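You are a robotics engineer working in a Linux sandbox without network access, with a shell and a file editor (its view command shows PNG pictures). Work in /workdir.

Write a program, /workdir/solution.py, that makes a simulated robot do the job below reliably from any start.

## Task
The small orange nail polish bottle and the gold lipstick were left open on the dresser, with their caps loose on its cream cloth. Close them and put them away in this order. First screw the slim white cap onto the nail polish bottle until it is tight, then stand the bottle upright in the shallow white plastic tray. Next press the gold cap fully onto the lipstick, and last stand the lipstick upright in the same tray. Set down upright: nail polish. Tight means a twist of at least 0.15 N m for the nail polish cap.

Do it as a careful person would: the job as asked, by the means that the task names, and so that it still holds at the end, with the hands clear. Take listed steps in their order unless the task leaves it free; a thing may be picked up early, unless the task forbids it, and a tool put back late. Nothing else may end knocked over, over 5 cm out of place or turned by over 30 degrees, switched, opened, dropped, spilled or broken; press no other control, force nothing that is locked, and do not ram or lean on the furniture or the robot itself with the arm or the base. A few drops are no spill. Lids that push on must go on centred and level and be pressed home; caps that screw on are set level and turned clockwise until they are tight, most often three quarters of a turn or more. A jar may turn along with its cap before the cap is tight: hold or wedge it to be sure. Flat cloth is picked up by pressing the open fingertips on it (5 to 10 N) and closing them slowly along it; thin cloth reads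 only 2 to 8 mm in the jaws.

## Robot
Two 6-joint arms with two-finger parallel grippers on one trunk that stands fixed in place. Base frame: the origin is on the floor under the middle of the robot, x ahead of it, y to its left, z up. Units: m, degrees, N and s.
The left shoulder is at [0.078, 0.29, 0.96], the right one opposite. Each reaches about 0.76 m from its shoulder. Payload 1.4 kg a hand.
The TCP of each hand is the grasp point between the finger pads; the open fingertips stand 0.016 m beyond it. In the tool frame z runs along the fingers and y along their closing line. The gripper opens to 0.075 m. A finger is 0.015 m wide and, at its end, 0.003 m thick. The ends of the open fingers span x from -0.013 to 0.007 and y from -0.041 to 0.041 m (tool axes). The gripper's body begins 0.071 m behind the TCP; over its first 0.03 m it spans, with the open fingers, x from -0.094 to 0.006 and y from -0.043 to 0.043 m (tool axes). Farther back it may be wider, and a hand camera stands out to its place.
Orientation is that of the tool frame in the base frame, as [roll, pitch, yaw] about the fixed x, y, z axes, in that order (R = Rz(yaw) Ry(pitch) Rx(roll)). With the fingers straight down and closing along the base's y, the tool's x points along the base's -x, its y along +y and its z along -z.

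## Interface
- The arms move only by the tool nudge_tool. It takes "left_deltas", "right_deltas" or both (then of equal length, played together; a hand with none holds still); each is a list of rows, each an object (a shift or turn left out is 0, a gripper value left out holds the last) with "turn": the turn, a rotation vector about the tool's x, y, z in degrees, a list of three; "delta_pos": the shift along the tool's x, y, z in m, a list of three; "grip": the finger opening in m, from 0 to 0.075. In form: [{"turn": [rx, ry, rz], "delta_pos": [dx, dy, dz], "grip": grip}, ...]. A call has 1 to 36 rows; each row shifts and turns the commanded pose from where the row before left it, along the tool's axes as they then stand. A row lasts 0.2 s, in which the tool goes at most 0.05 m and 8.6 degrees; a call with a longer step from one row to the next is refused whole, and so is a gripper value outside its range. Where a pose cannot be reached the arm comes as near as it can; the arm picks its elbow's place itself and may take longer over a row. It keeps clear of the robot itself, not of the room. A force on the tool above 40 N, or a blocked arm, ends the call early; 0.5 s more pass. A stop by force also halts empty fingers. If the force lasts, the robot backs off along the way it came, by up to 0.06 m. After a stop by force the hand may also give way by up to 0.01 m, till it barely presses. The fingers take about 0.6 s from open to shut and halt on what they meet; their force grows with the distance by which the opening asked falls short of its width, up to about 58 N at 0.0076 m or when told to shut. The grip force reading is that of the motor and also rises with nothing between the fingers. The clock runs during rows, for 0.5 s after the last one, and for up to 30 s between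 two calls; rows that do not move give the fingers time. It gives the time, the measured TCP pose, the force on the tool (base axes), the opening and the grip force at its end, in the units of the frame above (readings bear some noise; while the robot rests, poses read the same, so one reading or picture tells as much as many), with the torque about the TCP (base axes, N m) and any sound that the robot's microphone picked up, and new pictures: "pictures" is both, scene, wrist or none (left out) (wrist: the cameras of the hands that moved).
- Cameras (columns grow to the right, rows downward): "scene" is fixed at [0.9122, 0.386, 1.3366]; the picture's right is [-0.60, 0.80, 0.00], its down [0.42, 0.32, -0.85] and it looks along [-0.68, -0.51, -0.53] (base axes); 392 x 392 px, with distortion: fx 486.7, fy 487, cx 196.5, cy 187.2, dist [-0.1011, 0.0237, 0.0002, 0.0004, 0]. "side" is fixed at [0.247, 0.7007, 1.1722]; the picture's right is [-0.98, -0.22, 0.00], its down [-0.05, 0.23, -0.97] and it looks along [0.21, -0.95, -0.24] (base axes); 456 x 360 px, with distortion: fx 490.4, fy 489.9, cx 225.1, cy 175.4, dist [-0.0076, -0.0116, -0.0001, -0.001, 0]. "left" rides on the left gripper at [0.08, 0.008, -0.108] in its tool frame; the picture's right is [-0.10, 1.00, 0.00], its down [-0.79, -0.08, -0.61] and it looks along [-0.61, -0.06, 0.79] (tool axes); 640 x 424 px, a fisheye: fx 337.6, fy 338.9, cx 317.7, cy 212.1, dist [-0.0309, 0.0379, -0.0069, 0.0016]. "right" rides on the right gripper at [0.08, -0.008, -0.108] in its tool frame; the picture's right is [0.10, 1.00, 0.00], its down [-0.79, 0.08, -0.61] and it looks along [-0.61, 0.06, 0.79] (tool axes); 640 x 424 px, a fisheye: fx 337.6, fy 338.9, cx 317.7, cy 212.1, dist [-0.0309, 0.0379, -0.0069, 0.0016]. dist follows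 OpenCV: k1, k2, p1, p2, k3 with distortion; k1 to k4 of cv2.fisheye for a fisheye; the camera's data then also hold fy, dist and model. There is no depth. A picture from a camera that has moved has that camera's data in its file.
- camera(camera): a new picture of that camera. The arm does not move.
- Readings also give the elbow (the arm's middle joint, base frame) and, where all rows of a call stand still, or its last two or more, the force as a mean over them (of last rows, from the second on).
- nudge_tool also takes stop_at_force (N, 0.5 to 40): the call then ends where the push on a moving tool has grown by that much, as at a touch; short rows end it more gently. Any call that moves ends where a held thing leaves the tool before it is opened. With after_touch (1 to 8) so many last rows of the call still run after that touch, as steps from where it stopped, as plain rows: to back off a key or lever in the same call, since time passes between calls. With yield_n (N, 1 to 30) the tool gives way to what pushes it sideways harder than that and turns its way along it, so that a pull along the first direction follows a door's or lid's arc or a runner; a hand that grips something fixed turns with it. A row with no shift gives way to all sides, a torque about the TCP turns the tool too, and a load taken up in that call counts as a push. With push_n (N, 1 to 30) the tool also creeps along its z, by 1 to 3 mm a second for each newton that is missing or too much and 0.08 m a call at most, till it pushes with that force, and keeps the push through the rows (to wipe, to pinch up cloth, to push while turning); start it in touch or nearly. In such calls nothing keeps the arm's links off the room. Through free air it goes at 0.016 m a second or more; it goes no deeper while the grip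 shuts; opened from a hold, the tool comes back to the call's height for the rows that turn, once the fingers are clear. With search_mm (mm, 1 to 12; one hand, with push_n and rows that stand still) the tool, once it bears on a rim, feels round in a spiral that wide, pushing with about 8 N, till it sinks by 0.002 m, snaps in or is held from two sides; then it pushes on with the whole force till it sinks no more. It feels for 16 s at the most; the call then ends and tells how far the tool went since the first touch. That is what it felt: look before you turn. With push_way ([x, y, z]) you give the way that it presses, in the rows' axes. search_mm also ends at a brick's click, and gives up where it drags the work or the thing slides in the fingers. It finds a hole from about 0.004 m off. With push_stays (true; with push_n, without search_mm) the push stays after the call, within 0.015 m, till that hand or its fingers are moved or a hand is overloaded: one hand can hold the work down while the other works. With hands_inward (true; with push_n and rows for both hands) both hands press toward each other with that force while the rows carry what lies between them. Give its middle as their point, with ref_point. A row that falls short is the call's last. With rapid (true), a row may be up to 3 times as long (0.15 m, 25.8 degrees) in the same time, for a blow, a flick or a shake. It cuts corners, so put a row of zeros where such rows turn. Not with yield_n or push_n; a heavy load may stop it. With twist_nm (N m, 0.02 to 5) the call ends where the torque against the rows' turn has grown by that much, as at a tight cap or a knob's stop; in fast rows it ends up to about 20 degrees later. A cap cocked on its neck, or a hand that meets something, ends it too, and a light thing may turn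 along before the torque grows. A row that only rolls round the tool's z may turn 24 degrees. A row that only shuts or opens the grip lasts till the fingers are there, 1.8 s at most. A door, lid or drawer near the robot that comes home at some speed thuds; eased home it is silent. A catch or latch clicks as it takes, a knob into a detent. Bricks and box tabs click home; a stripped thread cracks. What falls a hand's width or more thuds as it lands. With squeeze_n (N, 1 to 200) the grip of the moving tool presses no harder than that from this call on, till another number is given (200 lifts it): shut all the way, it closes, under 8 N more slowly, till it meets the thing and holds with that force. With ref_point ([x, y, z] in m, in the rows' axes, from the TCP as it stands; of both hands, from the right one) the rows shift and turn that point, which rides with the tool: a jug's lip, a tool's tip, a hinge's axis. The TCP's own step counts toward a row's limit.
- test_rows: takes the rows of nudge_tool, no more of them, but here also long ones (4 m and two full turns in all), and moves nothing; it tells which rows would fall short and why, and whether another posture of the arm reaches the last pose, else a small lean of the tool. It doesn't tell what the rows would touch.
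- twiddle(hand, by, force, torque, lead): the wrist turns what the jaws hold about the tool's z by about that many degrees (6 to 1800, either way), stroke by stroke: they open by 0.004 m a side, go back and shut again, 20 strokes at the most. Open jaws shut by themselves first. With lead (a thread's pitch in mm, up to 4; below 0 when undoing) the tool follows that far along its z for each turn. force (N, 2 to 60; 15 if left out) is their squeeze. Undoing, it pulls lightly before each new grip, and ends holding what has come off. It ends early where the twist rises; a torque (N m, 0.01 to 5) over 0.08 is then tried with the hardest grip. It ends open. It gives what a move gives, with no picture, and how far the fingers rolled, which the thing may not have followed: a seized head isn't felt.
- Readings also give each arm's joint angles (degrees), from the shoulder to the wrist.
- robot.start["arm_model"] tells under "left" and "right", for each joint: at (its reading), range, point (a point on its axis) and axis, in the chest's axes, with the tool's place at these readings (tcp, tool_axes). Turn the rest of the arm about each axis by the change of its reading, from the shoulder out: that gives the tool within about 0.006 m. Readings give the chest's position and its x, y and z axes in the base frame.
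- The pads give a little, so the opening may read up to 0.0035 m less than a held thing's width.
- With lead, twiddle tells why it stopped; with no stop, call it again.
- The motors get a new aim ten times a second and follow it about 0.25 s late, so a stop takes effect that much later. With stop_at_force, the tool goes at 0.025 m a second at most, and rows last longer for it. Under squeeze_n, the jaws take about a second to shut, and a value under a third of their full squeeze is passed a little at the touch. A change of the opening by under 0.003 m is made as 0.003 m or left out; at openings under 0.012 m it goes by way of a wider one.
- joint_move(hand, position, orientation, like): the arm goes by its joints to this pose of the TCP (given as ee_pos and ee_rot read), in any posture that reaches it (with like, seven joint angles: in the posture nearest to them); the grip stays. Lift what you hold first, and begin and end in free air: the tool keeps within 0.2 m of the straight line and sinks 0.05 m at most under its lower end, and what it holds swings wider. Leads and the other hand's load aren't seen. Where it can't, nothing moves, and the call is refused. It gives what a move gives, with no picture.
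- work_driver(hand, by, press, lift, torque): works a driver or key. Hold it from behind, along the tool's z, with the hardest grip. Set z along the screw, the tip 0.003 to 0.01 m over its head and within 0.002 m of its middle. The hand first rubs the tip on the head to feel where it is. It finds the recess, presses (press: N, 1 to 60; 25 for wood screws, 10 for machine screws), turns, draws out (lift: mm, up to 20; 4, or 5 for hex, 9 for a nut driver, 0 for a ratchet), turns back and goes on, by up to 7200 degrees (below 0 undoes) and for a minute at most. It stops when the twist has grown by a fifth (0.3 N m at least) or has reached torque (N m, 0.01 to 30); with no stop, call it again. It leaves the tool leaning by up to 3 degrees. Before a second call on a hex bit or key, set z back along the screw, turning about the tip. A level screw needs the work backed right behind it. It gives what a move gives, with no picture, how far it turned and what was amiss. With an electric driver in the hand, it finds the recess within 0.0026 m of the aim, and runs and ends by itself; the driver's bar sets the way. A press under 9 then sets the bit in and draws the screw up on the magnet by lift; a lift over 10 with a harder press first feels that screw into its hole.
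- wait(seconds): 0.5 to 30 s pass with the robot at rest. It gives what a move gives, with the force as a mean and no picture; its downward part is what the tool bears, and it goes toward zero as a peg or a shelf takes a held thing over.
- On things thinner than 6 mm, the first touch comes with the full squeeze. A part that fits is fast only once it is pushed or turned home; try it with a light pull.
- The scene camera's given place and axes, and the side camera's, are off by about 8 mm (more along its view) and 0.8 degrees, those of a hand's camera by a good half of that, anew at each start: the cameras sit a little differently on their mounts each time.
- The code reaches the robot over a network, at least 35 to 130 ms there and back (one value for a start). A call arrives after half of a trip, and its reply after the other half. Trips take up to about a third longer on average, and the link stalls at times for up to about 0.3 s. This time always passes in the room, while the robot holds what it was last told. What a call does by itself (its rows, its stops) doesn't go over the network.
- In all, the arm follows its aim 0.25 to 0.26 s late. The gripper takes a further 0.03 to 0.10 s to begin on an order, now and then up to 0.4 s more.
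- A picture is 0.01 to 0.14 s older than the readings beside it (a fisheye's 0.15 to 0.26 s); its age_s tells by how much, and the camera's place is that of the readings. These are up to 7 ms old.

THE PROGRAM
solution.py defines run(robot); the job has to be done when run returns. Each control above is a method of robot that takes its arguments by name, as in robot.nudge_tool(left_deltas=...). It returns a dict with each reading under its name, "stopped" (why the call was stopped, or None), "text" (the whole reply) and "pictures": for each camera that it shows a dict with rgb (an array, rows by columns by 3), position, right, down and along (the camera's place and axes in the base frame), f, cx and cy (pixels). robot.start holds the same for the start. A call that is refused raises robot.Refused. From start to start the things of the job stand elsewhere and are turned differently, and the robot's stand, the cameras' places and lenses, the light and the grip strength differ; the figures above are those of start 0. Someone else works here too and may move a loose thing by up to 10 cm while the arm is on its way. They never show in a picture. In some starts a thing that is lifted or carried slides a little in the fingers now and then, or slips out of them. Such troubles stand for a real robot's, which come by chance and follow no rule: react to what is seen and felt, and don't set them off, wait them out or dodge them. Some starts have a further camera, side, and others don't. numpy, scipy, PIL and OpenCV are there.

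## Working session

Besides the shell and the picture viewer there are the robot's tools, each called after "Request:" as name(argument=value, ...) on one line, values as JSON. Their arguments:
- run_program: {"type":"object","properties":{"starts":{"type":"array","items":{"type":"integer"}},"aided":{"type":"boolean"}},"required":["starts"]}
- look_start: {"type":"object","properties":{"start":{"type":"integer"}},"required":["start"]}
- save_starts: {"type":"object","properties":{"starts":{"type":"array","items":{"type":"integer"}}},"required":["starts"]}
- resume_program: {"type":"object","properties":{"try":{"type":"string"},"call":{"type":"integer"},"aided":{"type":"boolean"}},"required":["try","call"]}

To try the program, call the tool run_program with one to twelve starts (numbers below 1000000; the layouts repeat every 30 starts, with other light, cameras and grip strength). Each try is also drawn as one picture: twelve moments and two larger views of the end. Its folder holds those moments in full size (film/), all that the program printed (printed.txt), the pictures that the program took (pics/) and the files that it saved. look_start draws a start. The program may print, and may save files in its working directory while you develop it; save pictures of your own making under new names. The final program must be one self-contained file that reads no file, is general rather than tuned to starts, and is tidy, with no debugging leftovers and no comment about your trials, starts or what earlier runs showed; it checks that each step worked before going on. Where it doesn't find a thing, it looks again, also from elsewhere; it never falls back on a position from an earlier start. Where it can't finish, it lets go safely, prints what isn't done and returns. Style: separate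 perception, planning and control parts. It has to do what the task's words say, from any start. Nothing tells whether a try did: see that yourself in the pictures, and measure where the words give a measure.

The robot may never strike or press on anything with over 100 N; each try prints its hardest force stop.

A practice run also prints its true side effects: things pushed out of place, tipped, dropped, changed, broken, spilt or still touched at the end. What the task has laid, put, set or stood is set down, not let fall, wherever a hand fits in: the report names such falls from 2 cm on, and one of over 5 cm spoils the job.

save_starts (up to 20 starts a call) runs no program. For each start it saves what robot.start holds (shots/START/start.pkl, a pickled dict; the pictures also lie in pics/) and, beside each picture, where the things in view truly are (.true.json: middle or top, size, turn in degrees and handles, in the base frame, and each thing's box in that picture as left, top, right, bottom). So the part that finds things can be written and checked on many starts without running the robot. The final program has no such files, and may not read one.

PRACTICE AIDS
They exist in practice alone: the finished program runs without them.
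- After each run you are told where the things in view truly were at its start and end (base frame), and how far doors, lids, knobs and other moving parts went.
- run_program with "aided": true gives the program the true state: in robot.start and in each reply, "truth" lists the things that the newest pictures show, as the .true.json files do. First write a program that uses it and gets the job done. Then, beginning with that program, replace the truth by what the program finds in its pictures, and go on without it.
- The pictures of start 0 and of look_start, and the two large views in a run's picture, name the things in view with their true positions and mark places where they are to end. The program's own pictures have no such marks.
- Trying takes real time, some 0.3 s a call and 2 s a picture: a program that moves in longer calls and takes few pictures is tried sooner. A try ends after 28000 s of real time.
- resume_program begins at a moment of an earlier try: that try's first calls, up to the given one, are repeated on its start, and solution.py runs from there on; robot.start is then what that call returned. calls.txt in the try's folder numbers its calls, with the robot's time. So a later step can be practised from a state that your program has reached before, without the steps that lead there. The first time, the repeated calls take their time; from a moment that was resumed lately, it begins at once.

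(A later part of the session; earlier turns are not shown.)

```bash
cd /workdir && ls && wc -l src/*.py *.py && cat src/0_geometry.py src/1_images.py
```

```text
a1.py
a10.py
a2.py
a3.py
a4.py
a5.py
a6.py
a7.py
a8.py
a9.py
build.py
data
dev.py
devlib.py
e1.py
e10.py
e2.py
e3.py
e4.py
e5.py
e6.py
e7.py
e8.py
e9.py
ecommon.py
exp.py
fing.py
fing2.py
finger.pkl
kin.py
lay.py
lg.py
mont.py
off.py
off2.py
off3.py
pics
plot.py
prof.pkl
prof.py
runs
sfm.py
sh.py
shots
show.py
solution.py
src
start0
t_det.py
vis.py
   157 src/0_geometry.py
   269 src/1_images.py
   244 src/2_tracker.py
   122 src/3_finding.py
   131 src/5_control.py
     4 a1.py
    19 a10.py
     7 a2.py
    12 a3.py
    15 a4.py
    15 a5.py
    19 a6.py
    14 a7.py
    12 a8.py
    24 a9.py
     6 build.py
    44 dev.py
    37 devlib.py
    64 e1.py
    13 e10.py
    21 e2.py
    32 e3.py
    17 e4.py
    32 e5.py
    23 e6.py
    36 e7.py
    46 e8.py
    12 e9.py
    65 ecommon.py
    15 exp.py
    23 fing.py
    61 fing2.py
    33 kin.py
    25 lay.py
    42 lg.py
    18 mont.py
    43 off.py
    44 off2.py
    58 off3.py
    13 plot.py
    19 prof.py
    34 sfm.py
    14 sh.py
    14 show.py
   915 solution.py
    24 t_det.py
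    93 vis.py
  3000 total
"""Close the nail polish and the lipstick, and stand both in the tray.

Lengths are in metres and angles in radians, unless a name or a comment says
otherwise. A pose is a 4 x 4 matrix in the robot's base frame.
"""
import cv2
import numpy as np
from scipy.spatial.transform import Rotation

MM = 1e-3
DEG = np.pi / 180
UP = np.array([0.0, 0.0, 1.0])
LEFT, RIGHT = "left", "right"
OTHER = {LEFT: RIGHT, RIGHT: LEFT}
BOTTLE, WHITE_CAP = "nail polish bottle", "white cap"
LIPSTICK, GOLD_CAP = "lipstick", "gold cap"
TABLE = "dresser top"


class Trouble(Exception):
    """A step did not work out; the message says what."""


# =============================================================================
# Geometry
# =============================================================================

def unit(v):
    return v / (np.linalg.norm(v, axis=-1, keepdims=True) + 1e-12)


def rotation(vector):
    angle = np.sqrt(np.dot(vector, vector)) + 1e-15
    x, y, z = np.asarray(vector) / angle
    k = np.array([[0, -z, y], [z, 0, -x], [-y, x, 0]])
    return np.eye(3) + np.sin(angle) * k + (1 - np.cos(angle)) * k @ k


def rotation_vector(matrix):
    return Rotation.from_matrix(matrix).as_rotvec()


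def pose(position=(0, 0, 0), axes=None):
    out = np.eye(4)
    out[:3, 3] = position
    if axes is not None:
        out[:3, :3] = axes
    return out


def offset(six):
    """The pose of a shift and a rotation vector."""
    return pose(six[:3], rotation(six[3:]))


def inverse(p):
    return pose(-p[:3, :3].T @ p[:3, 3], p[:3, :3].T)


def place(p, points):
    return np.asarray(points) @ p[:3, :3].T + p[:3, 3]


def shifted(p, shift):
    return pose(p[:3, 3] + shift, p[:3, :3])


def turned(p, vector, pivot):
    """The pose after a turn by a rotation vector about a point."""
    turn = rotation(vector)
    return pose(pivot + turn @ (p[:3, 3] - pivot), turn @ p[:3, :3])


def turn_between(a, b):
    """The rotation vector that takes direction a to direction b."""
    normal = np.cross(a, b)
    return unit(normal) * np.arctan2(np.linalg.norm(normal), np.dot(a, b))


def difference(a, b):
    """Shift and rotation vector (base axes) that take pose a to pose b."""
    return np.r_[b[:3, 3] - a[:3, 3], rotation_vector(b[:3, :3] @ a[:3, :3].T)]


def line(a, b, step, angle_step):
    """Poses on the straight way from a (left out) to b."""
    gap = difference(a, b)
    count = int(max(np.linalg.norm(gap[:3]) / step, np.linalg.norm(gap[3:]) / angle_step)) + 1
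    return [pose(a[:3, 3] + gap[:3] * t, rotation(gap[3:] * t) @ a[:3, :3])
            for t in np.arange(1, count + 1) / count]


def heading(azimuth):
    return np.array([np.cos(azimuth), np.sin(azimuth), 0.0])


def azimuth_of(v):
    return np.arctan2(v[1], v[0])


def hand_axes(azimuth, pitch):
    """Tool axes with the fingers raised from straight down by pitch, toward azimuth."""
    return rotation(UP * azimuth) @ rotation([0, -pitch, 0]) @ np.diag([-1.0, 1.0, -1.0])


def axes_along(direction):
    """Axes whose z is the given direction."""
    return rotation(turn_between(UP, unit(direction)))


class Arm:
    """Kinematics of one arm, from the model that the robot reports."""

    JOINTS = [0, 1, 3, 4, 5, 6]

    def __init__(self, start, side):
        model = start["arm_model"][side]
        chest = pose(start["chest position"], np.array(start["chest axes"]).T)
        self.home = np.array(model["at"])[self.JOINTS] * DEG
        self.limits = np.array(model["range"])[self.JOINTS] * DEG
        self.points = place(chest, np.array(model["point"])[self.JOINTS])
        self.axes = unit(np.array(model["axis"])[self.JOINTS] @ chest[:3, :3].T)
        tool_axes = Rotation.from_matrix(np.array(model["tool_axes"]).T).as_matrix()
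        self.tool = chest @ pose(model["tcp"], tool_axes)
        self.base = self.points[0]

    def chain(self, q):
        """The tool's pose, and each joint's point and axis."""
        turn, shift, points, axes = np.eye(3), np.zeros(3), [], []
        for point, axis, angle in zip(self.points, self.axes, q - self.home):
            points.append(turn @ point + shift)
            axes.append(turn @ axis)
            step = rotation(axes[-1] * angle)
            turn, shift = step @ turn, step @ (shift - points[-1]) + points[-1]
        return pose(shift, turn) @ self.tool, np.array(points), np.array(axes)

    def forward(self, q):
        return self.chain(q)[0]

    def jacobian(self, q):
        tool, points, axes = self.chain(q)
        return np.r_[np.cross(axes, tool[:3, 3] - points).T, axes.T]

    def solve(self, goal, q, margin=0.0):
        """Joint angles for a tool pose, and by how much they miss it."""
        weight = np.array([1, 1, 1, 0.2, 0.2, 0.2])
        for _ in range(40):
            error = difference(self.forward(q), goal) * weight
            if np.linalg.norm(error) < 0.01 * MM:
                break
            jac = self.jacobian(q) * weight[:, None]
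            step = jac.T @ np.linalg.solve(jac @ jac.T + 3e-5 * np.eye(6), error)
            step *= min(1, 20 * DEG / np.abs(step).max())
            q = np.clip(q + step, self.limits[:, 0] + margin, self.limits[:, 1] - margin)
        return q, np.linalg.norm(error)


# =============================================================================
# Perception: shapes, pictures and outlines
# =============================================================================

class Solid:
    """A thing that is round about its z axis; profile rows are (radius, height) in mm."""

    def __init__(self, paint, profile):
        self.paint = paint
        self.profile = np.array([(0, 0)] + profile + [(0, profile[-1][1])]) * MM
        self.radius, self.height = self.profile.max(axis=0)

    def radius_at(self, z):
        heights = self.profile[:, 1] + 1e-9 * np.arange(len(self.profile))
        return np.interp(z, heights, self.profile[:, 0], 0, 0)

    def corners(self, grown=0.0):
        return np.array([heading(angle) * (r + grown) + UP * z
                         for r, z in self.profile[1:-1] for angle in np.arange(12) * 30 * DEG])

    def hides(self, points, eye, beyond=0.0):
        """Which points are behind or in the solid (own frame), seen from eye."""
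        rays = unit(points - eye)
        nearest = rays @ (UP * self.height / 2 - eye)
        depths = nearest[:, None] + np.arange(-36, 37) * MM
        probes = eye + rays[:, None] * depths[..., None]
        inside = np.hypot(probes[..., 0], probes[..., 1]) < self.radius_at(probes[..., 2])
        return (inside & (depths < np.linalg.norm(points - eye, axis=1)[:, None] + beyond)).any(axis=1)

    def outline(self, eye, step):
        """Points of the silhouette seen from eye and their outward normals (own frame)."""
        distance, rows = np.hypot(eye[0], eye[1]), []
        sides = np.diff(self.profile, axis=0)
        normals = unit(sides[:, ::-1] * [1, -1])
        for i, (corner, side, normal) in enumerate(zip(self.profile, sides, normals)):
            graze = (corner[0] * normal[0] - normal[1] * (eye[2] - corner[1])) / (distance * normal[0] + 1e-12)
            if abs(graze) < 1:
                count = int(np.linalg.norm(side) / step + 0.5)
                rows += [(*(corner + side * (k + 0.5) / count), sign * np.arccos(graze), *unit(side), 0, *normal)
                         for k in range(count) for sign in (1, -1)]
            if i and sides[i - 1, 0] * side[1] > sides[i - 1, 1] * side[0]:
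                angles = np.arange(-np.pi, np.pi, step / corner[0])
                to_eye = np.c_[distance * np.cos(angles), np.full(len(angles), eye[2])] - corner
                rim = (to_eye @ normal > 0) != (to_eye @ normals[i - 1] > 0)
                rows += [(*corner, angle, 0, 0, 1, *(normal + normals[i - 1])) for angle in angles[rim]]
        r, z, angle, run_r, run_z, run_round, out_r, out_z = np.array(rows).T[..., None]
        angle = angle + azimuth_of(eye)
        radial = np.c_[np.cos(angle), np.sin(angle), 0 * angle]
        points = r * radial + z * UP
        normal = unit(np.cross(run_r * radial + run_z * UP + run_round * np.cross(UP, radial), eye - points))
        normal *= np.sign((normal * (out_r * radial + out_z * UP)).sum(axis=1, keepdims=True))
        free = ~self.hides(points + 0.3 * MM * normal, eye, beyond=1.0)
        return points[free], normal[free]


SOLIDS = {
    BOTTLE: Solid("orange", [(13.3, 0), (14.7, 2.7), (13.6, 29.9), (5.7, 36.3), (5.7, 43.5)]),
    LIPSTICK: Solid("gold", [(8.2, 0), (8.9, 0.8), (8.9, 24.8), (7.4, 25.8), (7.4, 48.6), (5.9, 49.4),
                             (5.9, 57.7), (2.2, 65.8)]),
    GOLD_CAP: Solid("gold", [(9.6, 0), (9.6, 44.8), (8.9, 45.5)]),
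    WHITE_CAP: Solid("white", [(8.1, 0), (6.0, 32.6), (5.3, 33.3)]),
}

# A finger's edge in the tool frame, y outward from its pad: down the pad's far side, then up its back.
FINGER_EDGE = np.array([(-40.1, 0, -35), (-21.5, 0, -6), (-13.2, 0, 6), (-3.6, 0, 15.7), (7.5, 0, 15.3),
                        (7.5, 2.5, 13.6), (7.3, 7.3, -12), (7.7, 22.2, -49)]) * MM
FINGER_ROOT = np.array([(7.7, 22, -64), (7.7, 0, -64), (-60, 0, -64)]) * MM
GRIPPER_BODY = np.array([(x, y, z) for x in (-94, 6) for y in (-43, 43) for z in (-101, -71)]) * MM


def sample(image, pixels):
    """The image's values at an array of (column, row) places."""
    flat = pixels.reshape(-1, 2).astype(np.float32)
    padded = np.resize(flat, (len(flat) // 1024 + 1, 1024, 2))
    values = cv2.remap(image, padded, None, cv2.INTER_LINEAR, borderMode=cv2.BORDER_CONSTANT)
    return values.reshape((-1,) + image.shape[2:])[:len(flat)].reshape(pixels.shape[:-1] + image.shape[2:])


def ramp(x, low, high):
    return np.clip((x - low) / (high - low), 0, 1)


class View:
    """A picture of a hand's fisheye camera."""

    def __init__(self, picture, tint=None):
        self.rgb = cv2.GaussianBlur(picture["rgb"].astype(np.float32), (0, 0), 0.5)
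        axes = np.array([picture["right"], picture["down"], picture["along"]]).T
        self.read_pose = pose(picture["position"], Rotation.from_matrix(axes).as_matrix())
        self.pose = self.read_pose
        self.focal = np.array([picture["f"], picture["fy"]])
        self.centre = np.array([picture["cx"], picture["cy"]])
        self.distortion = np.r_[np.array(picture["dist"])[::-1], 1]
        self.hidden = np.zeros(self.rgb.shape[:2], np.float32)
        self.tint = self.cloth_tint() if tint is None else tint
        self.paints = self.paint_maps()

    @property
    def eye(self):
        return self.pose[:3, 3]

    def project(self, points):
        local = (points - self.eye) @ self.pose[:3, :3]
        aside = np.hypot(local[..., 0], local[..., 1]) + 1e-12
        angle = np.minimum(np.arctan2(aside, local[..., 2]), 1.6)
        scale = angle * np.polyval(self.distortion, angle ** 2) / aside
        return local[..., :2] * scale[..., None] * self.focal + self.centre

    def shows(self, pixels, margin=4):
        """Which pixels lie in the picture and beside the hands."""
        size = np.array(self.rgb.shape[1::-1])
        return ((pixels > margin) & (pixels < size - 1 - margin)).all(axis=-1) & (sample(self.hidden, pixels) < 0.5)

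    def cover(self, bodies):
        """A mask of the pixels that some convex bodies, each given by its corners, take up."""
        mask = np.zeros(self.rgb.shape[:2], np.float32)
        for corners in bodies:
            if (unit(corners - self.eye) @ self.pose[:3, 2]).min() > 0.1:
                hull = cv2.convexHull(np.round(self.project(corners)).astype(np.int32))
                cv2.fillConvexPoly(mask, hull, 1)
        return mask

    def cloth_tint(self):
        """The colour of the bright, pale part of the picture, which is mostly cloth."""
        pixels = self.rgb[::3, ::3].reshape(-1, 3)
        pixels = pixels[(pixels.min(axis=1) > 0.6 * pixels.max(axis=1)) & (pixels.max(axis=1) < 250)]
        bright = pixels[pixels.sum(axis=1) > np.percentile(pixels.sum(axis=1), 70)]
        return np.median(bright / bright[:, :1], axis=0)

    def paint_maps(self):
        """For each paint, how well each pixel matches it, from 0 to 1."""
        balanced = cv2.GaussianBlur(self.rgb, (0, 0), 0.7) / (255 * self.tint).astype(np.float32)
        hue, saturation, value = cv2.split(cv2.cvtColor(balanced, cv2.COLOR_RGB2HSV))
        hue = (hue + 120) % 360 - 120
        value = value / np.percentile(value, 92)
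        vivid = ramp(saturation, 0.2, 0.45) * ramp(value, 0.15, 0.35)
        smooth = cv2.GaussianBlur(balanced, (0, 0), 1.0)
        blueness = np.log((smooth[..., 2] + 0.02) / (smooth[..., 0] + 0.02))
        pale = ramp(value, 0.28, 0.42) * ramp(saturation, 0.34, 0.24)
        return {"orange": vivid * ramp(np.abs(hue - 21), 13, 7),
                "gold": vivid * ramp(np.abs(hue - 44), 16, 10),
                "pink": vivid * ramp(np.abs(hue + 14), 24, 14),
                "pale": pale,
                "white": pale * ramp(blueness, -0.25, 0.25)}


class Outline:
    """Points of an edge in space with their pixels and the pixel directions across it."""

    def __init__(self, view, points, normals):
        self.view, self.points, self.pixels = view, points, view.project(points)
        slopes = np.stack([view.project(points + 1e-5 * e) - self.pixels for e in np.eye(3)], axis=-1) / 1e-5
        along = np.einsum("nij,nj->ni", slopes, np.cross(normals, points - view.eye))
        self.across = unit(along[:, ::-1] * [1, -1])
        self.across *= np.sign(np.einsum("ni,nij,nj->n", self.across, slopes, normals))[:, None]
        self.gain = np.einsum("ni,nij->nj", self.across, slopes)

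    def rows(self):
        """How far each point moves across the edge (pixels) under a twist about the base's origin."""
        return np.c_[self.gain, np.cross(self.points, self.gain)]

    def beside(self, image, distance, shifts=np.zeros(2)):
        return sample(image, self.pixels + distance * self.across + shifts[..., None, :])

    def edges(self, reach, shading, faint):
        """Distance across to the strongest near edge, and how clear it is (0 to 1).

        shading is the weight of a step in brightness beside one in colour; a
        step of the size faint counts half.
        """
        steps = np.arange(-reach - 2, reach + 2.01, 0.25)
        probes = self.pixels[:, None] + steps[:, None] * self.across[:, None]
        along = (self.across[:, ::-1] * [1, -1])[:, None]
        colours = sum(sample(self.view.rgb, probes + k * along) for k in (-1, 0, 1)) / 3
        change, colour = colours[:, 8:] - colours[:, :-8], unit(colours[:, 8:] + colours[:, :-8])
        size = np.sqrt(np.maximum((change ** 2).sum(-1) - (1 - shading ** 2) * (change * colour).sum(-1) ** 2, 0))
        steps, before, here, after = steps[5:-5], size[:, :-2], size[:, 1:-1], size[:, 2:]
        peaks = (here >= after) & (here > before) & (np.abs(steps) <= reach)
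        merit = peaks * here * np.exp(-(steps / reach) ** 2)
        best = np.arange(len(merit)), merit.argmax(axis=1)
        bend = before[best] - 2 * here[best] + after[best] - 1e-6
        distance = steps[best[1]] + 0.25 * np.clip(0.5 * (before[best] - after[best]) / bend, -1, 1)
        return distance, peaks[best] * here[best] ** 2 / (here[best] ** 2 + faint ** 2)


def paint_image(view, name):
    paint = view.paints[SOLIDS[name].paint]
    return np.maximum(paint, view.paints["pink"]) if name == LIPSTICK else paint


def solid_outline(view, name, where, others=(), step=1.2 * MM):
    """The outline of a thing at a pose, less what the other (name, pose) pairs and the fingers hide."""
    points, normals = SOLIDS[name].outline(place(inverse(where), view.eye), step)
    points, normals = place(where, points), normals @ where[:3, :3].T
    free = view.shows(view.project(points))
    for other, there in others:
        back = inverse(there)
        free &= ~SOLIDS[other].hides(place(back, points + 0.3 * MM * normals), place(back, view.eye))
    return Outline(view, points[free], normals[free]), free.mean()


def paint_step(name, inside, outside):
    """How clearly the paint ends between two samples; white is only a shade bluer than the cloth."""
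    return np.clip((inside - outside) * (14 if SOLIDS[name].paint == "white" else 1), -1, 1)


def outline_match(outline, name, shifts):
    """How well the picture shows a thing's outline, on all sides, at each of the pixel shifts; up to 1."""
    view, paint = outline.view, paint_image(outline.view, name)
    inside, outside = outline.beside(paint, -2, shifts), outline.beside(paint, 2, shifts)
    step = outline.beside(view.rgb, -1.5, shifts), outline.beside(view.rgb, 1.5, shifts)
    contrast = np.linalg.norm(step[0] - step[1], axis=-1) / (step[0].sum(axis=-1) + step[1].sum(axis=-1) + 60)
    match = 0.6 * paint_step(name, inside, outside) + 0.4 * ramp(inside, 0.1, 0.45) * ramp(contrast, 0.005, 0.03)
    mean = match.mean(axis=-1)
    return mean - np.linalg.norm((match - mean[..., None]) @ outline.across, axis=-1) / len(outline.across)


def best_shift(outline, name, doubt):
    """The pixel shift at which a thing's outline fits best, given the shift's covariance, and how well."""
    reach = min(3.5 * np.sqrt(np.linalg.eigvalsh(doubt)[-1]), 90)
    shift = np.zeros(2)
    for span, step in ((reach, 2 if reach > 8 else 1), (1.5, 0.5)):
        ticks = np.arange(-(span // step), span // step + 1) * step
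        shifts = shift + np.stack(np.meshgrid(ticks, ticks), axis=-1).reshape(-1, 2)
        surprise = (shifts @ np.linalg.inv(doubt) * shifts).sum(axis=1)
        shifts, surprise = shifts[surprise < 16], surprise[surprise < 16]
        match = outline_match(outline, name, shifts)
        best = np.argmax(match * (1 - 0.015 * surprise))
        shift = shifts[best]
    return shift, match[best]


def finger_outline(view, tool, opening):
    points, runs = [], []
    for sign in (1, -1):
        edge = place(tool, (FINGER_EDGE + [0, opening / 2, 0]) * [1, sign, 1])
        pad_in_view = sign * place(inverse(tool), view.eye)[1] < opening / 2 - 12 * MM
        for a, b in list(zip(edge, edge[1:]))[0 if pad_in_view else 4:]:
            count = int(np.linalg.norm(b - a) / (1.5 * MM))
            points += [a + (b - a) * (k + 0.5) / count for k in range(count)]
            runs += [b - a] * count
    return Outline(view, np.array(points), unit(np.cross(runs, np.array(points) - view.eye)))


def hand_corners(tool, opening):
    """The corners of each finger and of the gripper's body."""
    finger = np.r_[FINGER_EDGE, FINGER_ROOT] + [0, opening / 2, 0]
    return [place(tool, corners) for corners in (finger, finger * [1, -1, 1], GRIPPER_BODY)]


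def finger_mask(view, tool, opening):
    """The pixels that a hand's fingers take up in its own camera."""
    mask = np.zeros(view.rgb.shape[:2], np.float32)
    for corners in hand_corners(tool, opening + 1.4 * MM)[:2]:
        cv2.fillPoly(mask, [np.round(view.project(corners)).astype(np.int32)], 1)
    return mask


def finger_shift(view, tool, opening):
    """The shift of the camera (tool axes) at which the fingers' edges fit the picture best."""
    outline = finger_outline(view, tool, opening)
    ticks = np.arange(-15, 16) * MM
    shifts = np.stack(np.meshgrid(ticks, ticks, ticks[::2]), axis=-1).reshape(-1, 3) @ view.pose[:3, :3].T
    image = cv2.GaussianBlur(np.log(view.rgb + 25), (0, 0), 1.3)
    pixels, across = view.project(outline.points[::3] - shifts[:, None]), 2 * outline.across[::3]
    contrast = np.linalg.norm(sample(image, pixels + across) - sample(image, pixels - across), axis=-1)
    return shifts[np.minimum(contrast, 0.4).mean(axis=1).argmax()] @ tool[:3, :3]
```

```bash
cd /workdir && cat src/2_tracker.py src/3_finding.py
```

```text
# =============================================================================
# Perception: where the hands and the things truly are
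# =============================================================================

def spread(*millimetres_and_degrees):
    return np.array(millimetres_and_degrees) * ([MM] * 3 + [DEG] * 3)


class Tracker:
    """An iterated Kalman filter over the arms' errors and the things' poses.

    Each arm has offsets of its joints, an offset of its camera's mount and
    some play that changes as it moves. Each thing has a pose on a carrier:
    the dresser top, a hand or another thing. The measurements are edges of
    the things and of the fingers in the hands' pictures.
    """

    JOINT_OFFSETS = np.array([0.4, 2, 2, 2.5, 2, 2.5]) * DEG
    MOUNT = spread(4, 4, 4, 0.3, 0.3, 0.3)
    PLAY = spread(1.5, 1.5, 1.5, 0.25, 0.25, 0.25)
    STANDING = spread(20, 20, 0.2, 0.1, 0.1, 0.1)
    CREEP = spread(0.1, 0.1, 0.05, 0.02, 0.02, 0)
    HELD_CREEP = spread(0.3, 0.3, 0.3, 0.5, 0.5, 0)
    EDGE_NOISE = 1.2
    SEEN = 0.4

    def __init__(self, start, arms):
        self.arms, self.blocks, sigmas = arms, {}, []
        for key, sigma in ([((side, "joints"), self.JOINT_OFFSETS) for side in arms]
                           + [((side, "mount"), self.MOUNT) for side in arms]
                           + [((side, "play"), self.PLAY) for side in arms]
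                           + [(TABLE, [0.05])] + [(name, self.STANDING) for name in SOLIDS]):
            self.blocks[key] = slice(len(sigmas), len(sigmas) + len(sigma))
            sigmas += list(sigma)
        self.first_doubt = np.diag(np.square(sigmas))
        self.state, self.covariance = np.zeros(len(sigmas)), self.first_doubt.copy()
        self.state[self.blocks[TABLE]] = 0.8
        self.things, self.joints, self.openings, self.tints, self.mounts = {}, {}, {}, {}, {}
        self.read(start)
        for side in arms:
            self.mounts[side] = inverse(read_pose(start, side)) @ View(start["pictures"][side]).read_pose

    def read(self, reply):
        """Take over the arms' readings; the play changes as the arms move."""
        for side, arm in self.arms.items():
            rough = np.array(reply[side + "_joint angles"])[Arm.JOINTS] * DEG
            q = arm.solve(read_pose(reply, side), rough)[0]
            travel = np.abs(q - self.joints.get(side, q)).max()
            keep = np.exp(-travel / (40 * DEG) - 0.02 * (travel > 0.1 * DEG))
            block = self.blocks[side, "play"]
            self.state[block] *= keep
            self.covariance[block] *= keep
            self.covariance[:, block] *= keep
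            self.loosen((side, "play"), self.PLAY * np.sqrt(1 - keep ** 2))
            self.joints[side], self.openings[side] = q, reply[side + "_width"]

    def loosen(self, key, sigma):
        block = self.blocks[key]
        self.covariance[block, block] += np.diag(np.square(sigma))

    def put(self, name, carrier, where, sigma):
        """Note that a thing is at about this pose and rides on that carrier."""
        block = self.blocks[name]
        self.things[name] = carrier, inverse(self.poses()[carrier]) @ where
        self.state[block] = self.covariance[block] = self.covariance[:, block] = 0
        self.loosen(name, sigma)

    def hand_over(self, name, carrier, sigma):
        """Note that a thing now rides on another carrier, and may have moved by about sigma."""
        block, slopes, where = self.blocks[name], self.slopes(), self[name]
        twists = (slopes[name] - slopes[carrier]).T
        change = np.eye(len(self.state))
        change[block] = np.c_[(twists[:, :3] + np.cross(twists[:, 3:], where[:3, 3])) @ where[:3, :3],
                              twists[:, 3:] @ where[:3, :3]].T
        self.covariance = change @ self.covariance @ change.T
        self.things[name], self.state[block] = (carrier, inverse(self[carrier]) @ where), 0
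        self.loosen(name, sigma)

    def seat(self, name, carrier, height, sigma):
        """Note that a thing has come to rest upright on a carrier, at this height on it."""
        self.hand_over(name, carrier, sigma)
        self.things[name] = carrier, pose([*self.things[name][1][:2, 3], height])
        known = np.arange(len(self.state))[self.blocks[name]][2:]
        self.covariance[known] = self.covariance[:, known] = 0
        self.covariance[known, known] = np.square(self.STANDING[2:])

    def pinch(self, name, side):
        """Note that a hand has shut on a thing, whose axis is thus midway between the pads."""
        self.hand_over(name, side, spread(0.5, 0.5, 0.3, 1.5, 1.5, 0.1))
        block, seat = self.blocks[name], self.things[name][1]
        closing = seat[1, :3]
        self.covariance[block, block] += np.kron(np.diag([(5 * MM) ** 2, 0]), np.outer(closing, closing))
        points = np.outer([0.25, 0.75], UP * SOLIDS[name].height)
        rows = np.zeros((2, len(self.state)))
        rows[:, block] = np.c_[[closing, closing], np.cross(points, closing)]
        gain = self.covariance @ rows.T @ np.linalg.inv(rows @ self.covariance @ rows.T + np.eye(2) * (0.3 * MM) ** 2)
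        self.state -= gain @ place(seat, points)[:, 1]
        self.covariance -= gain @ rows @ self.covariance

    def forget(self, name):
        for rider in [n for n, (carrier, _) in self.things.items() if carrier == name]:
            self.forget(rider)
        self.things.pop(name, None)

    def poses(self, state=None):
        """The true poses of the dresser top, the tools, their cameras and the known things."""
        state = self.state if state is None else state
        out = {TABLE: pose(UP * state[self.blocks[TABLE]])}
        for side, arm in self.arms.items():
            joints, mount, play = (state[self.blocks[side, part]] for part in ("joints", "mount", "play"))
            out[side] = arm.forward(self.joints[side] + joints) @ offset(play)
            out[side, "camera"] = out[side] @ self.mounts[side] @ offset(mount)
        for name in sorted(self.things, key=lambda n: self.things[n][0] in SOLIDS):
            carrier, seat = self.things[name]
            out[name] = out[carrier] @ seat @ offset(state[self.blocks[name]])
        return out

    def __getitem__(self, key):
        return self.poses()[key]

    @property
    def table_height(self):
        return self.state[self.blocks[TABLE]][0]

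    def joints_for(self, side, goal, near, margin=0.0):
        """The joint readings at which the tool is truly at goal, and by how much they miss it."""
        offsets = self.state[self.blocks[side, "joints"]]
        goal = goal @ inverse(offset(self.state[self.blocks[side, "play"]]))
        arm = self.arms[side]
        q, miss = arm.solve(goal, near + offsets, margin)
        return q - offsets, miss

    def slopes(self):
        """For each pose, its twist about the base's origin per unit of each state variable."""
        backs = {key: inverse(p) for key, p in self.poses().items()}
        slopes = {key: np.zeros((6, len(self.state))) for key in backs}
        for i, nudge in enumerate(np.eye(len(self.state)) * 1e-6):
            for key, p in self.poses(self.state + nudge).items():
                m = p @ backs[key]
                slopes[key][:, i] = np.r_[m[:3, 3], m[2, 1], m[0, 2], m[1, 0]] / 1e-6
        return slopes

    def view(self, side, picture):
        view = View(picture, self.tints.get(side))
        self.aim(side, view)
        return view

    def aim(self, side, view):
        """Give a view the best known pose of its camera; return all poses."""
        poses = self.poses()
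        view.pose = poses[side, "camera"]
        other = view.cover(hand_corners(poses[OTHER[side]], self.openings[OTHER[side]]))
        view.hidden = finger_mask(view, poses[side], self.openings[side]) + cv2.dilate(other, np.ones((5, 5)))
        return poses

    def fit(self, side, view, measure, reaches, guess=None):
        """Update the filter; measure(poses, reach) lists (key, outline, distances, weights)."""
        prior, slopes = self.state.copy(), self.slopes()
        scale = np.sqrt(np.diag(self.covariance))
        information = np.linalg.inv(self.covariance / np.outer(scale, scale))
        self.state = prior.copy() if guess is None else guess.copy()
        for reach in reaches:
            total, pull = information.copy(), information @ ((prior - self.state) / scale)
            for key, outline, distances, weights in measure(self.aim(side, view), reach):
                rows = outline.rows() @ (slopes[key] - slopes[side, "camera"]) * scale
                weights = weights / self.EDGE_NOISE ** 2
                total += rows.T @ (rows * weights[:, None])
                pull += rows.T @ (distances * weights)
            self.state += np.linalg.solve(total, pull) * scale
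        self.covariance = np.linalg.inv(total) * np.outer(scale, scale)
        self.aim(side, view)

    def fit_fingers(self, side, view, first=False):
        """Learn from the fingers' edges how the camera sits on the hand."""
        def measure(poses, reach):
            outline = finger_outline(view, poses[side], self.openings[side])
            distances, clear = outline.edges(reach, 1.0, 20)
            return [(side, outline, distances, clear / (1 + (4 * distances / reach) ** 2))]

        if first:
            shift = finger_shift(view, self[side], self.openings[side])
            self.state[self.blocks[side, "mount"]][:3] += shift @ self.mounts[side][:3, :3]
        self.fit(side, view, measure, (4, 3, 2, 2) if first else (2, 2))

    def outline(self, view, name, poses, step=1.2 * MM):
        others = [(other, poses[other]) for other in self.things if other != name]
        return solid_outline(view, name, poses[name], others, step)

    def spot(self, side, view, names):
        """Find the things' outlines one by one, each near where the ones before let it be expected.

        Returns the state that this suggests and how well each thing matched (None: hidden).
        """
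        prior, covariance, slopes, matches = self.state.copy(), self.covariance, self.slopes(), {}
        for name in [n for n in SOLIDS if n in names]:
            outline, share = self.outline(view, name, self.aim(side, view), 2 * MM)
            matches[name] = None
            if share > 0.3:
                across = outline.across
                rows = outline.rows() @ (slopes[name] - slopes[side, "camera"])
                rows = np.linalg.solve(across.T @ across + 0.1 * np.eye(2), across.T @ rows)
                doubt = rows @ covariance @ rows.T + np.eye(2)
                shift, matches[name] = best_shift(outline, name, doubt + np.eye(2))
                if matches[name] > self.SEEN:
                    gain = covariance @ rows.T @ np.linalg.inv(doubt)
                    self.state, covariance = self.state + gain @ shift, covariance - gain @ rows @ covariance
        guess, self.state = self.state, prior
        return guess, matches

    def fit_things(self, side, view, names):
        """Follow the named things in a view; return how well each was seen (None: hidden)."""
        def measure(poses, reach):
            for name in seen:
                outline = self.outline(view, name, poses)[0]
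                if len(outline.points):
                    distances, clear = outline.edges(reach, 0.4, 6)
                    painted = ramp(outline.beside(paint_image(view, name), -3), 0.05, 0.3)
                    yield name, outline, distances, clear * painted / (1 + (4 * distances / reach) ** 2)

        for name in names:
            self.loosen(name, self.HELD_CREEP if self.things[name][0] in self.arms else self.CREEP)
        guess, matches = self.spot(side, view, names)
        seen = [n for n, match in matches.items() if match and match > self.SEEN]
        if seen:
            self.fit(side, view, measure, (4, 4, 3, 2, 2), guess)
        return matches

    def refit(self, shots):
        """Start over from the present estimate with some (side, readings, view) shots of things at rest.

        The first fit of each was made about a poor guess.
        """
        self.covariance = self.first_doubt.copy()
        for side, reply, view in shots:
            self.read(reply)
            self.fit_fingers(side, view)
            self.fit_things(side, view, list(self.things))


def read_pose(reply, side):
    axes = Rotation.from_euler("xyz", reply[side + "_ee_rot"], degrees=True).as_matrix()
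    return pose(reply[side + "_ee_pos"], axes)


# =============================================================================
# Perception: finding the things, the tray and the dresser's front edge
# =============================================================================

TRAY_SIZE, TRAY_FLOOR = np.array([0.168, 0.108, 0.035]), 0.004
WORKSPACE = pose([0.54, 0.0, 0.0])


def grid(frame, half, step):
    """Points of a square in a frame's x-y plane; x grows along the rows."""
    x, y = np.meshgrid(*[np.arange(-round(half / step), round(half / step) + 1) * step] * 2)
    return place(frame, np.stack([x, y, 0 * x], axis=-1))


def rough_match(view, name, middles, axis):
    """A quick measure of how well a picture shows a thing at each of many places."""
    solid, paint = SOLIDS[name], paint_image(view, name)
    pixels = view.project(middles)
    likely = view.shows(pixels) & (sample(paint, pixels) > 0.35)
    middles = middles[likely][:, None]
    rays = unit(middles - view.eye)
    levels = np.linspace(0.1, 0.92, 7) * solid.height
    spine, radii = middles + (levels[:, None] - solid.height / 2) * axis, solid.radius_at(levels)[:, None]
    aside, ends = unit(np.cross(rays, axis)), np.array([[-1.0], [1.0]])
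    away = np.cross(axis, aside) * np.sign(-rays @ axis)[..., None]
    rims = middles + ends * (solid.height / 2 * axis + solid.profile[[1, -2], :1] * away)
    steps, pale = [], []
    for edge, outward in ((spine + radii * aside, aside), (spine - radii * aside, -aside),
                          (rims, ends * np.cross(aside, rays))):
        pixels = view.project(np.array([edge - 3 * MM * outward, edge + 3 * MM * outward]))
        steps.append(paint_step(name, *sample(paint, pixels)).mean(axis=1))
        pale.append(sample(view.paints["pale"], pixels).min(axis=0).mean(axis=1))
    scores = np.zeros(likely.shape, np.float32)
    scores[likely] = 0.7 * np.minimum(steps[0], steps[1]) + 0.3 * steps[2]
    if solid.paint == "white":
        scores[likely] *= ramp(np.mean(pale, axis=0), 0.65, 0.95)
    if name == LIPSTICK:
        scores[likely] *= ramp(sample(view.paints["pink"], view.project(spine[:, -2:])).max(axis=1), 0.1, 0.5)
    return scores


def search(views, name, height, axes, known):
    """The pose at which several views show a thing best, with its middle at this height, and how well.

    known lists the (name, pose) pairs of other things, which it is not to be taken for.
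    """
    solid, middles, peaks = SOLIDS[name], grid(shifted(WORKSPACE, UP * height), 0.33, 3 * MM), []
    bodies = [place(there, SOLIDS[other].corners(1 * MM)) for other, there in known]
    frees = [1 - sample(view.cover(bodies), view.project(middles)) for view in views]
    for axis in axes:
        scores = [rough_match(view, name, middles, axis) * free for view, free in zip(views, frees)]
        total = sum(cv2.dilate(score, np.ones((3, 3))) for score in scores) + 0.2 * sum(scores)
        tops = (total == cv2.dilate(total, np.ones((9, 9)))) & (total > 0.3)
        peaks += [(score, middle, axis) for score, middle in zip(total[tops], middles[tops])]
    best = None, 0
    for _, middle, axis in sorted(peaks, key=lambda peak: -peak[0])[:8]:
        where = pose(middle - axis * solid.height / 2, axes_along(axis))
        outlines = [solid_outline(view, name, where, known, 2 * MM) for view in views]
        matches = [best_shift(outline, name, 3 * np.eye(2))[1] for outline, share in outlines if share > 0.75]
        if len(matches) >= min(2, len(views)):
            near = grid(pose(middle), 4 * MM, 2 * MM)
            rough = sorted(rough_match(view, name, near, axis).max() for view in views)[-len(matches):]
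            best = max(best, (where, np.mean(matches + rough)), key=lambda entry: entry[1])
    return best


def rolled(image, rows, columns):
    """The image with each pixel replaced by the one so many rows and columns on."""
    return np.roll(image, (-rows, -columns), (0, 1))


def from_above(view, frame, half, step):
    """A square of a plane as a view shows it; the layers are brightness (log), paleness and whether it is seen."""
    pixels = view.project(grid(frame, half, step))
    light = np.log(sample(view.rgb, pixels).sum(axis=-1) + 30)
    return np.dstack([light, sample(view.paints["pale"], pixels), view.shows(pixels, 8)]).astype(np.float32)


def turned_layers(image, degrees):
    size = len(image)
    return cv2.split(cv2.warpAffine(image, cv2.getRotationMatrix2D((size // 2, size // 2), degrees, 1), (size, size)))


def find_tray(views, table_height):
    """The pose of the tray's foot (x along its length), from its bright rim, and how well that shows."""
    step, best = 2 * MM, (None, 0)
    centre = shifted(WORKSPACE, [-0.08, -0.06, table_height + TRAY_SIZE[2]])
    images = [from_above(view, centre, 0.34, step) for view in views]
    length, width = np.round(TRAY_SIZE[:2] / 2 / step).astype(int)
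    for yaw in np.arange(0, 180, 2.5):
        layers, score = [turned_layers(image, yaw) for image in images], 1
        count = sum(shown for _, _, shown in layers) + 0.1
        for down, right in ((1, 0), (-1, 0), (0, 1), (0, -1)):
            rim = 0.03
            for light, pale, shown in layers:
                drop = light - 0.7 * rolled(light, 2 * down, 2 * right) - 0.3 * rolled(light, -2 * down, -2 * right)
                rim += shown * cv2.dilate(pale * ramp(drop, 0.02, 0.15), np.ones((3, 1) if down else (1, 3)))
            side = (2 * length - 7, 1) if down else (1, 2 * width - 7)
            score *= rolled(cv2.blur(rim / count, side, borderType=cv2.BORDER_CONSTANT), down * width, right * length)
        floor = cv2.blur((sum(pale * shown for _, pale, shown in layers) + 0.1) / count, (2 * length - 3, 2 * width - 3))
        score = cv2.blur(np.maximum(score, 0) ** 0.25 * floor, (3, 3))
        if score.max() > best[1]:
            y, x = (np.array(np.unravel_index(score.argmax(), score.shape)) - len(score) // 2) * step
            best = centre @ pose(axes=rotation(UP * yaw * DEG)) @ pose([x, y, -TRAY_SIZE[2]]), score.max()
    return best


def find_hem(views, near):
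    """A frame on the cloth's hem that faces the robot (x points onto the cloth), and how well the hem shows."""
    step, half, best = 3 * MM, 0.3, (None, 0)
    images = [from_above(view, pose(near), half, step) for view in views]
    for azimuth in azimuth_of(near) / DEG + np.arange(-75, 76):
        drops, count = 0, 0.1
        for light, pale, shown in (turned_layers(image, azimuth) for image in images):
            both = shown[:, 6:] * shown[:, :-6]
            drops, count = drops + both * pale[:, 6:] * ramp(light[:, 6:] - light[:, :-6], 0.1, 0.8), count + both
        hem = np.convolve((drops / count)[45:-45, :len(count) // 2].mean(axis=0), np.ones(5) / 5, "same")
        if hem.max() > best[1]:
            best = pose(near, rotation(UP * azimuth * DEG)) @ pose([(hem.argmax() + 3) * step - half, 0, 0]), hem.max()
    return best
```

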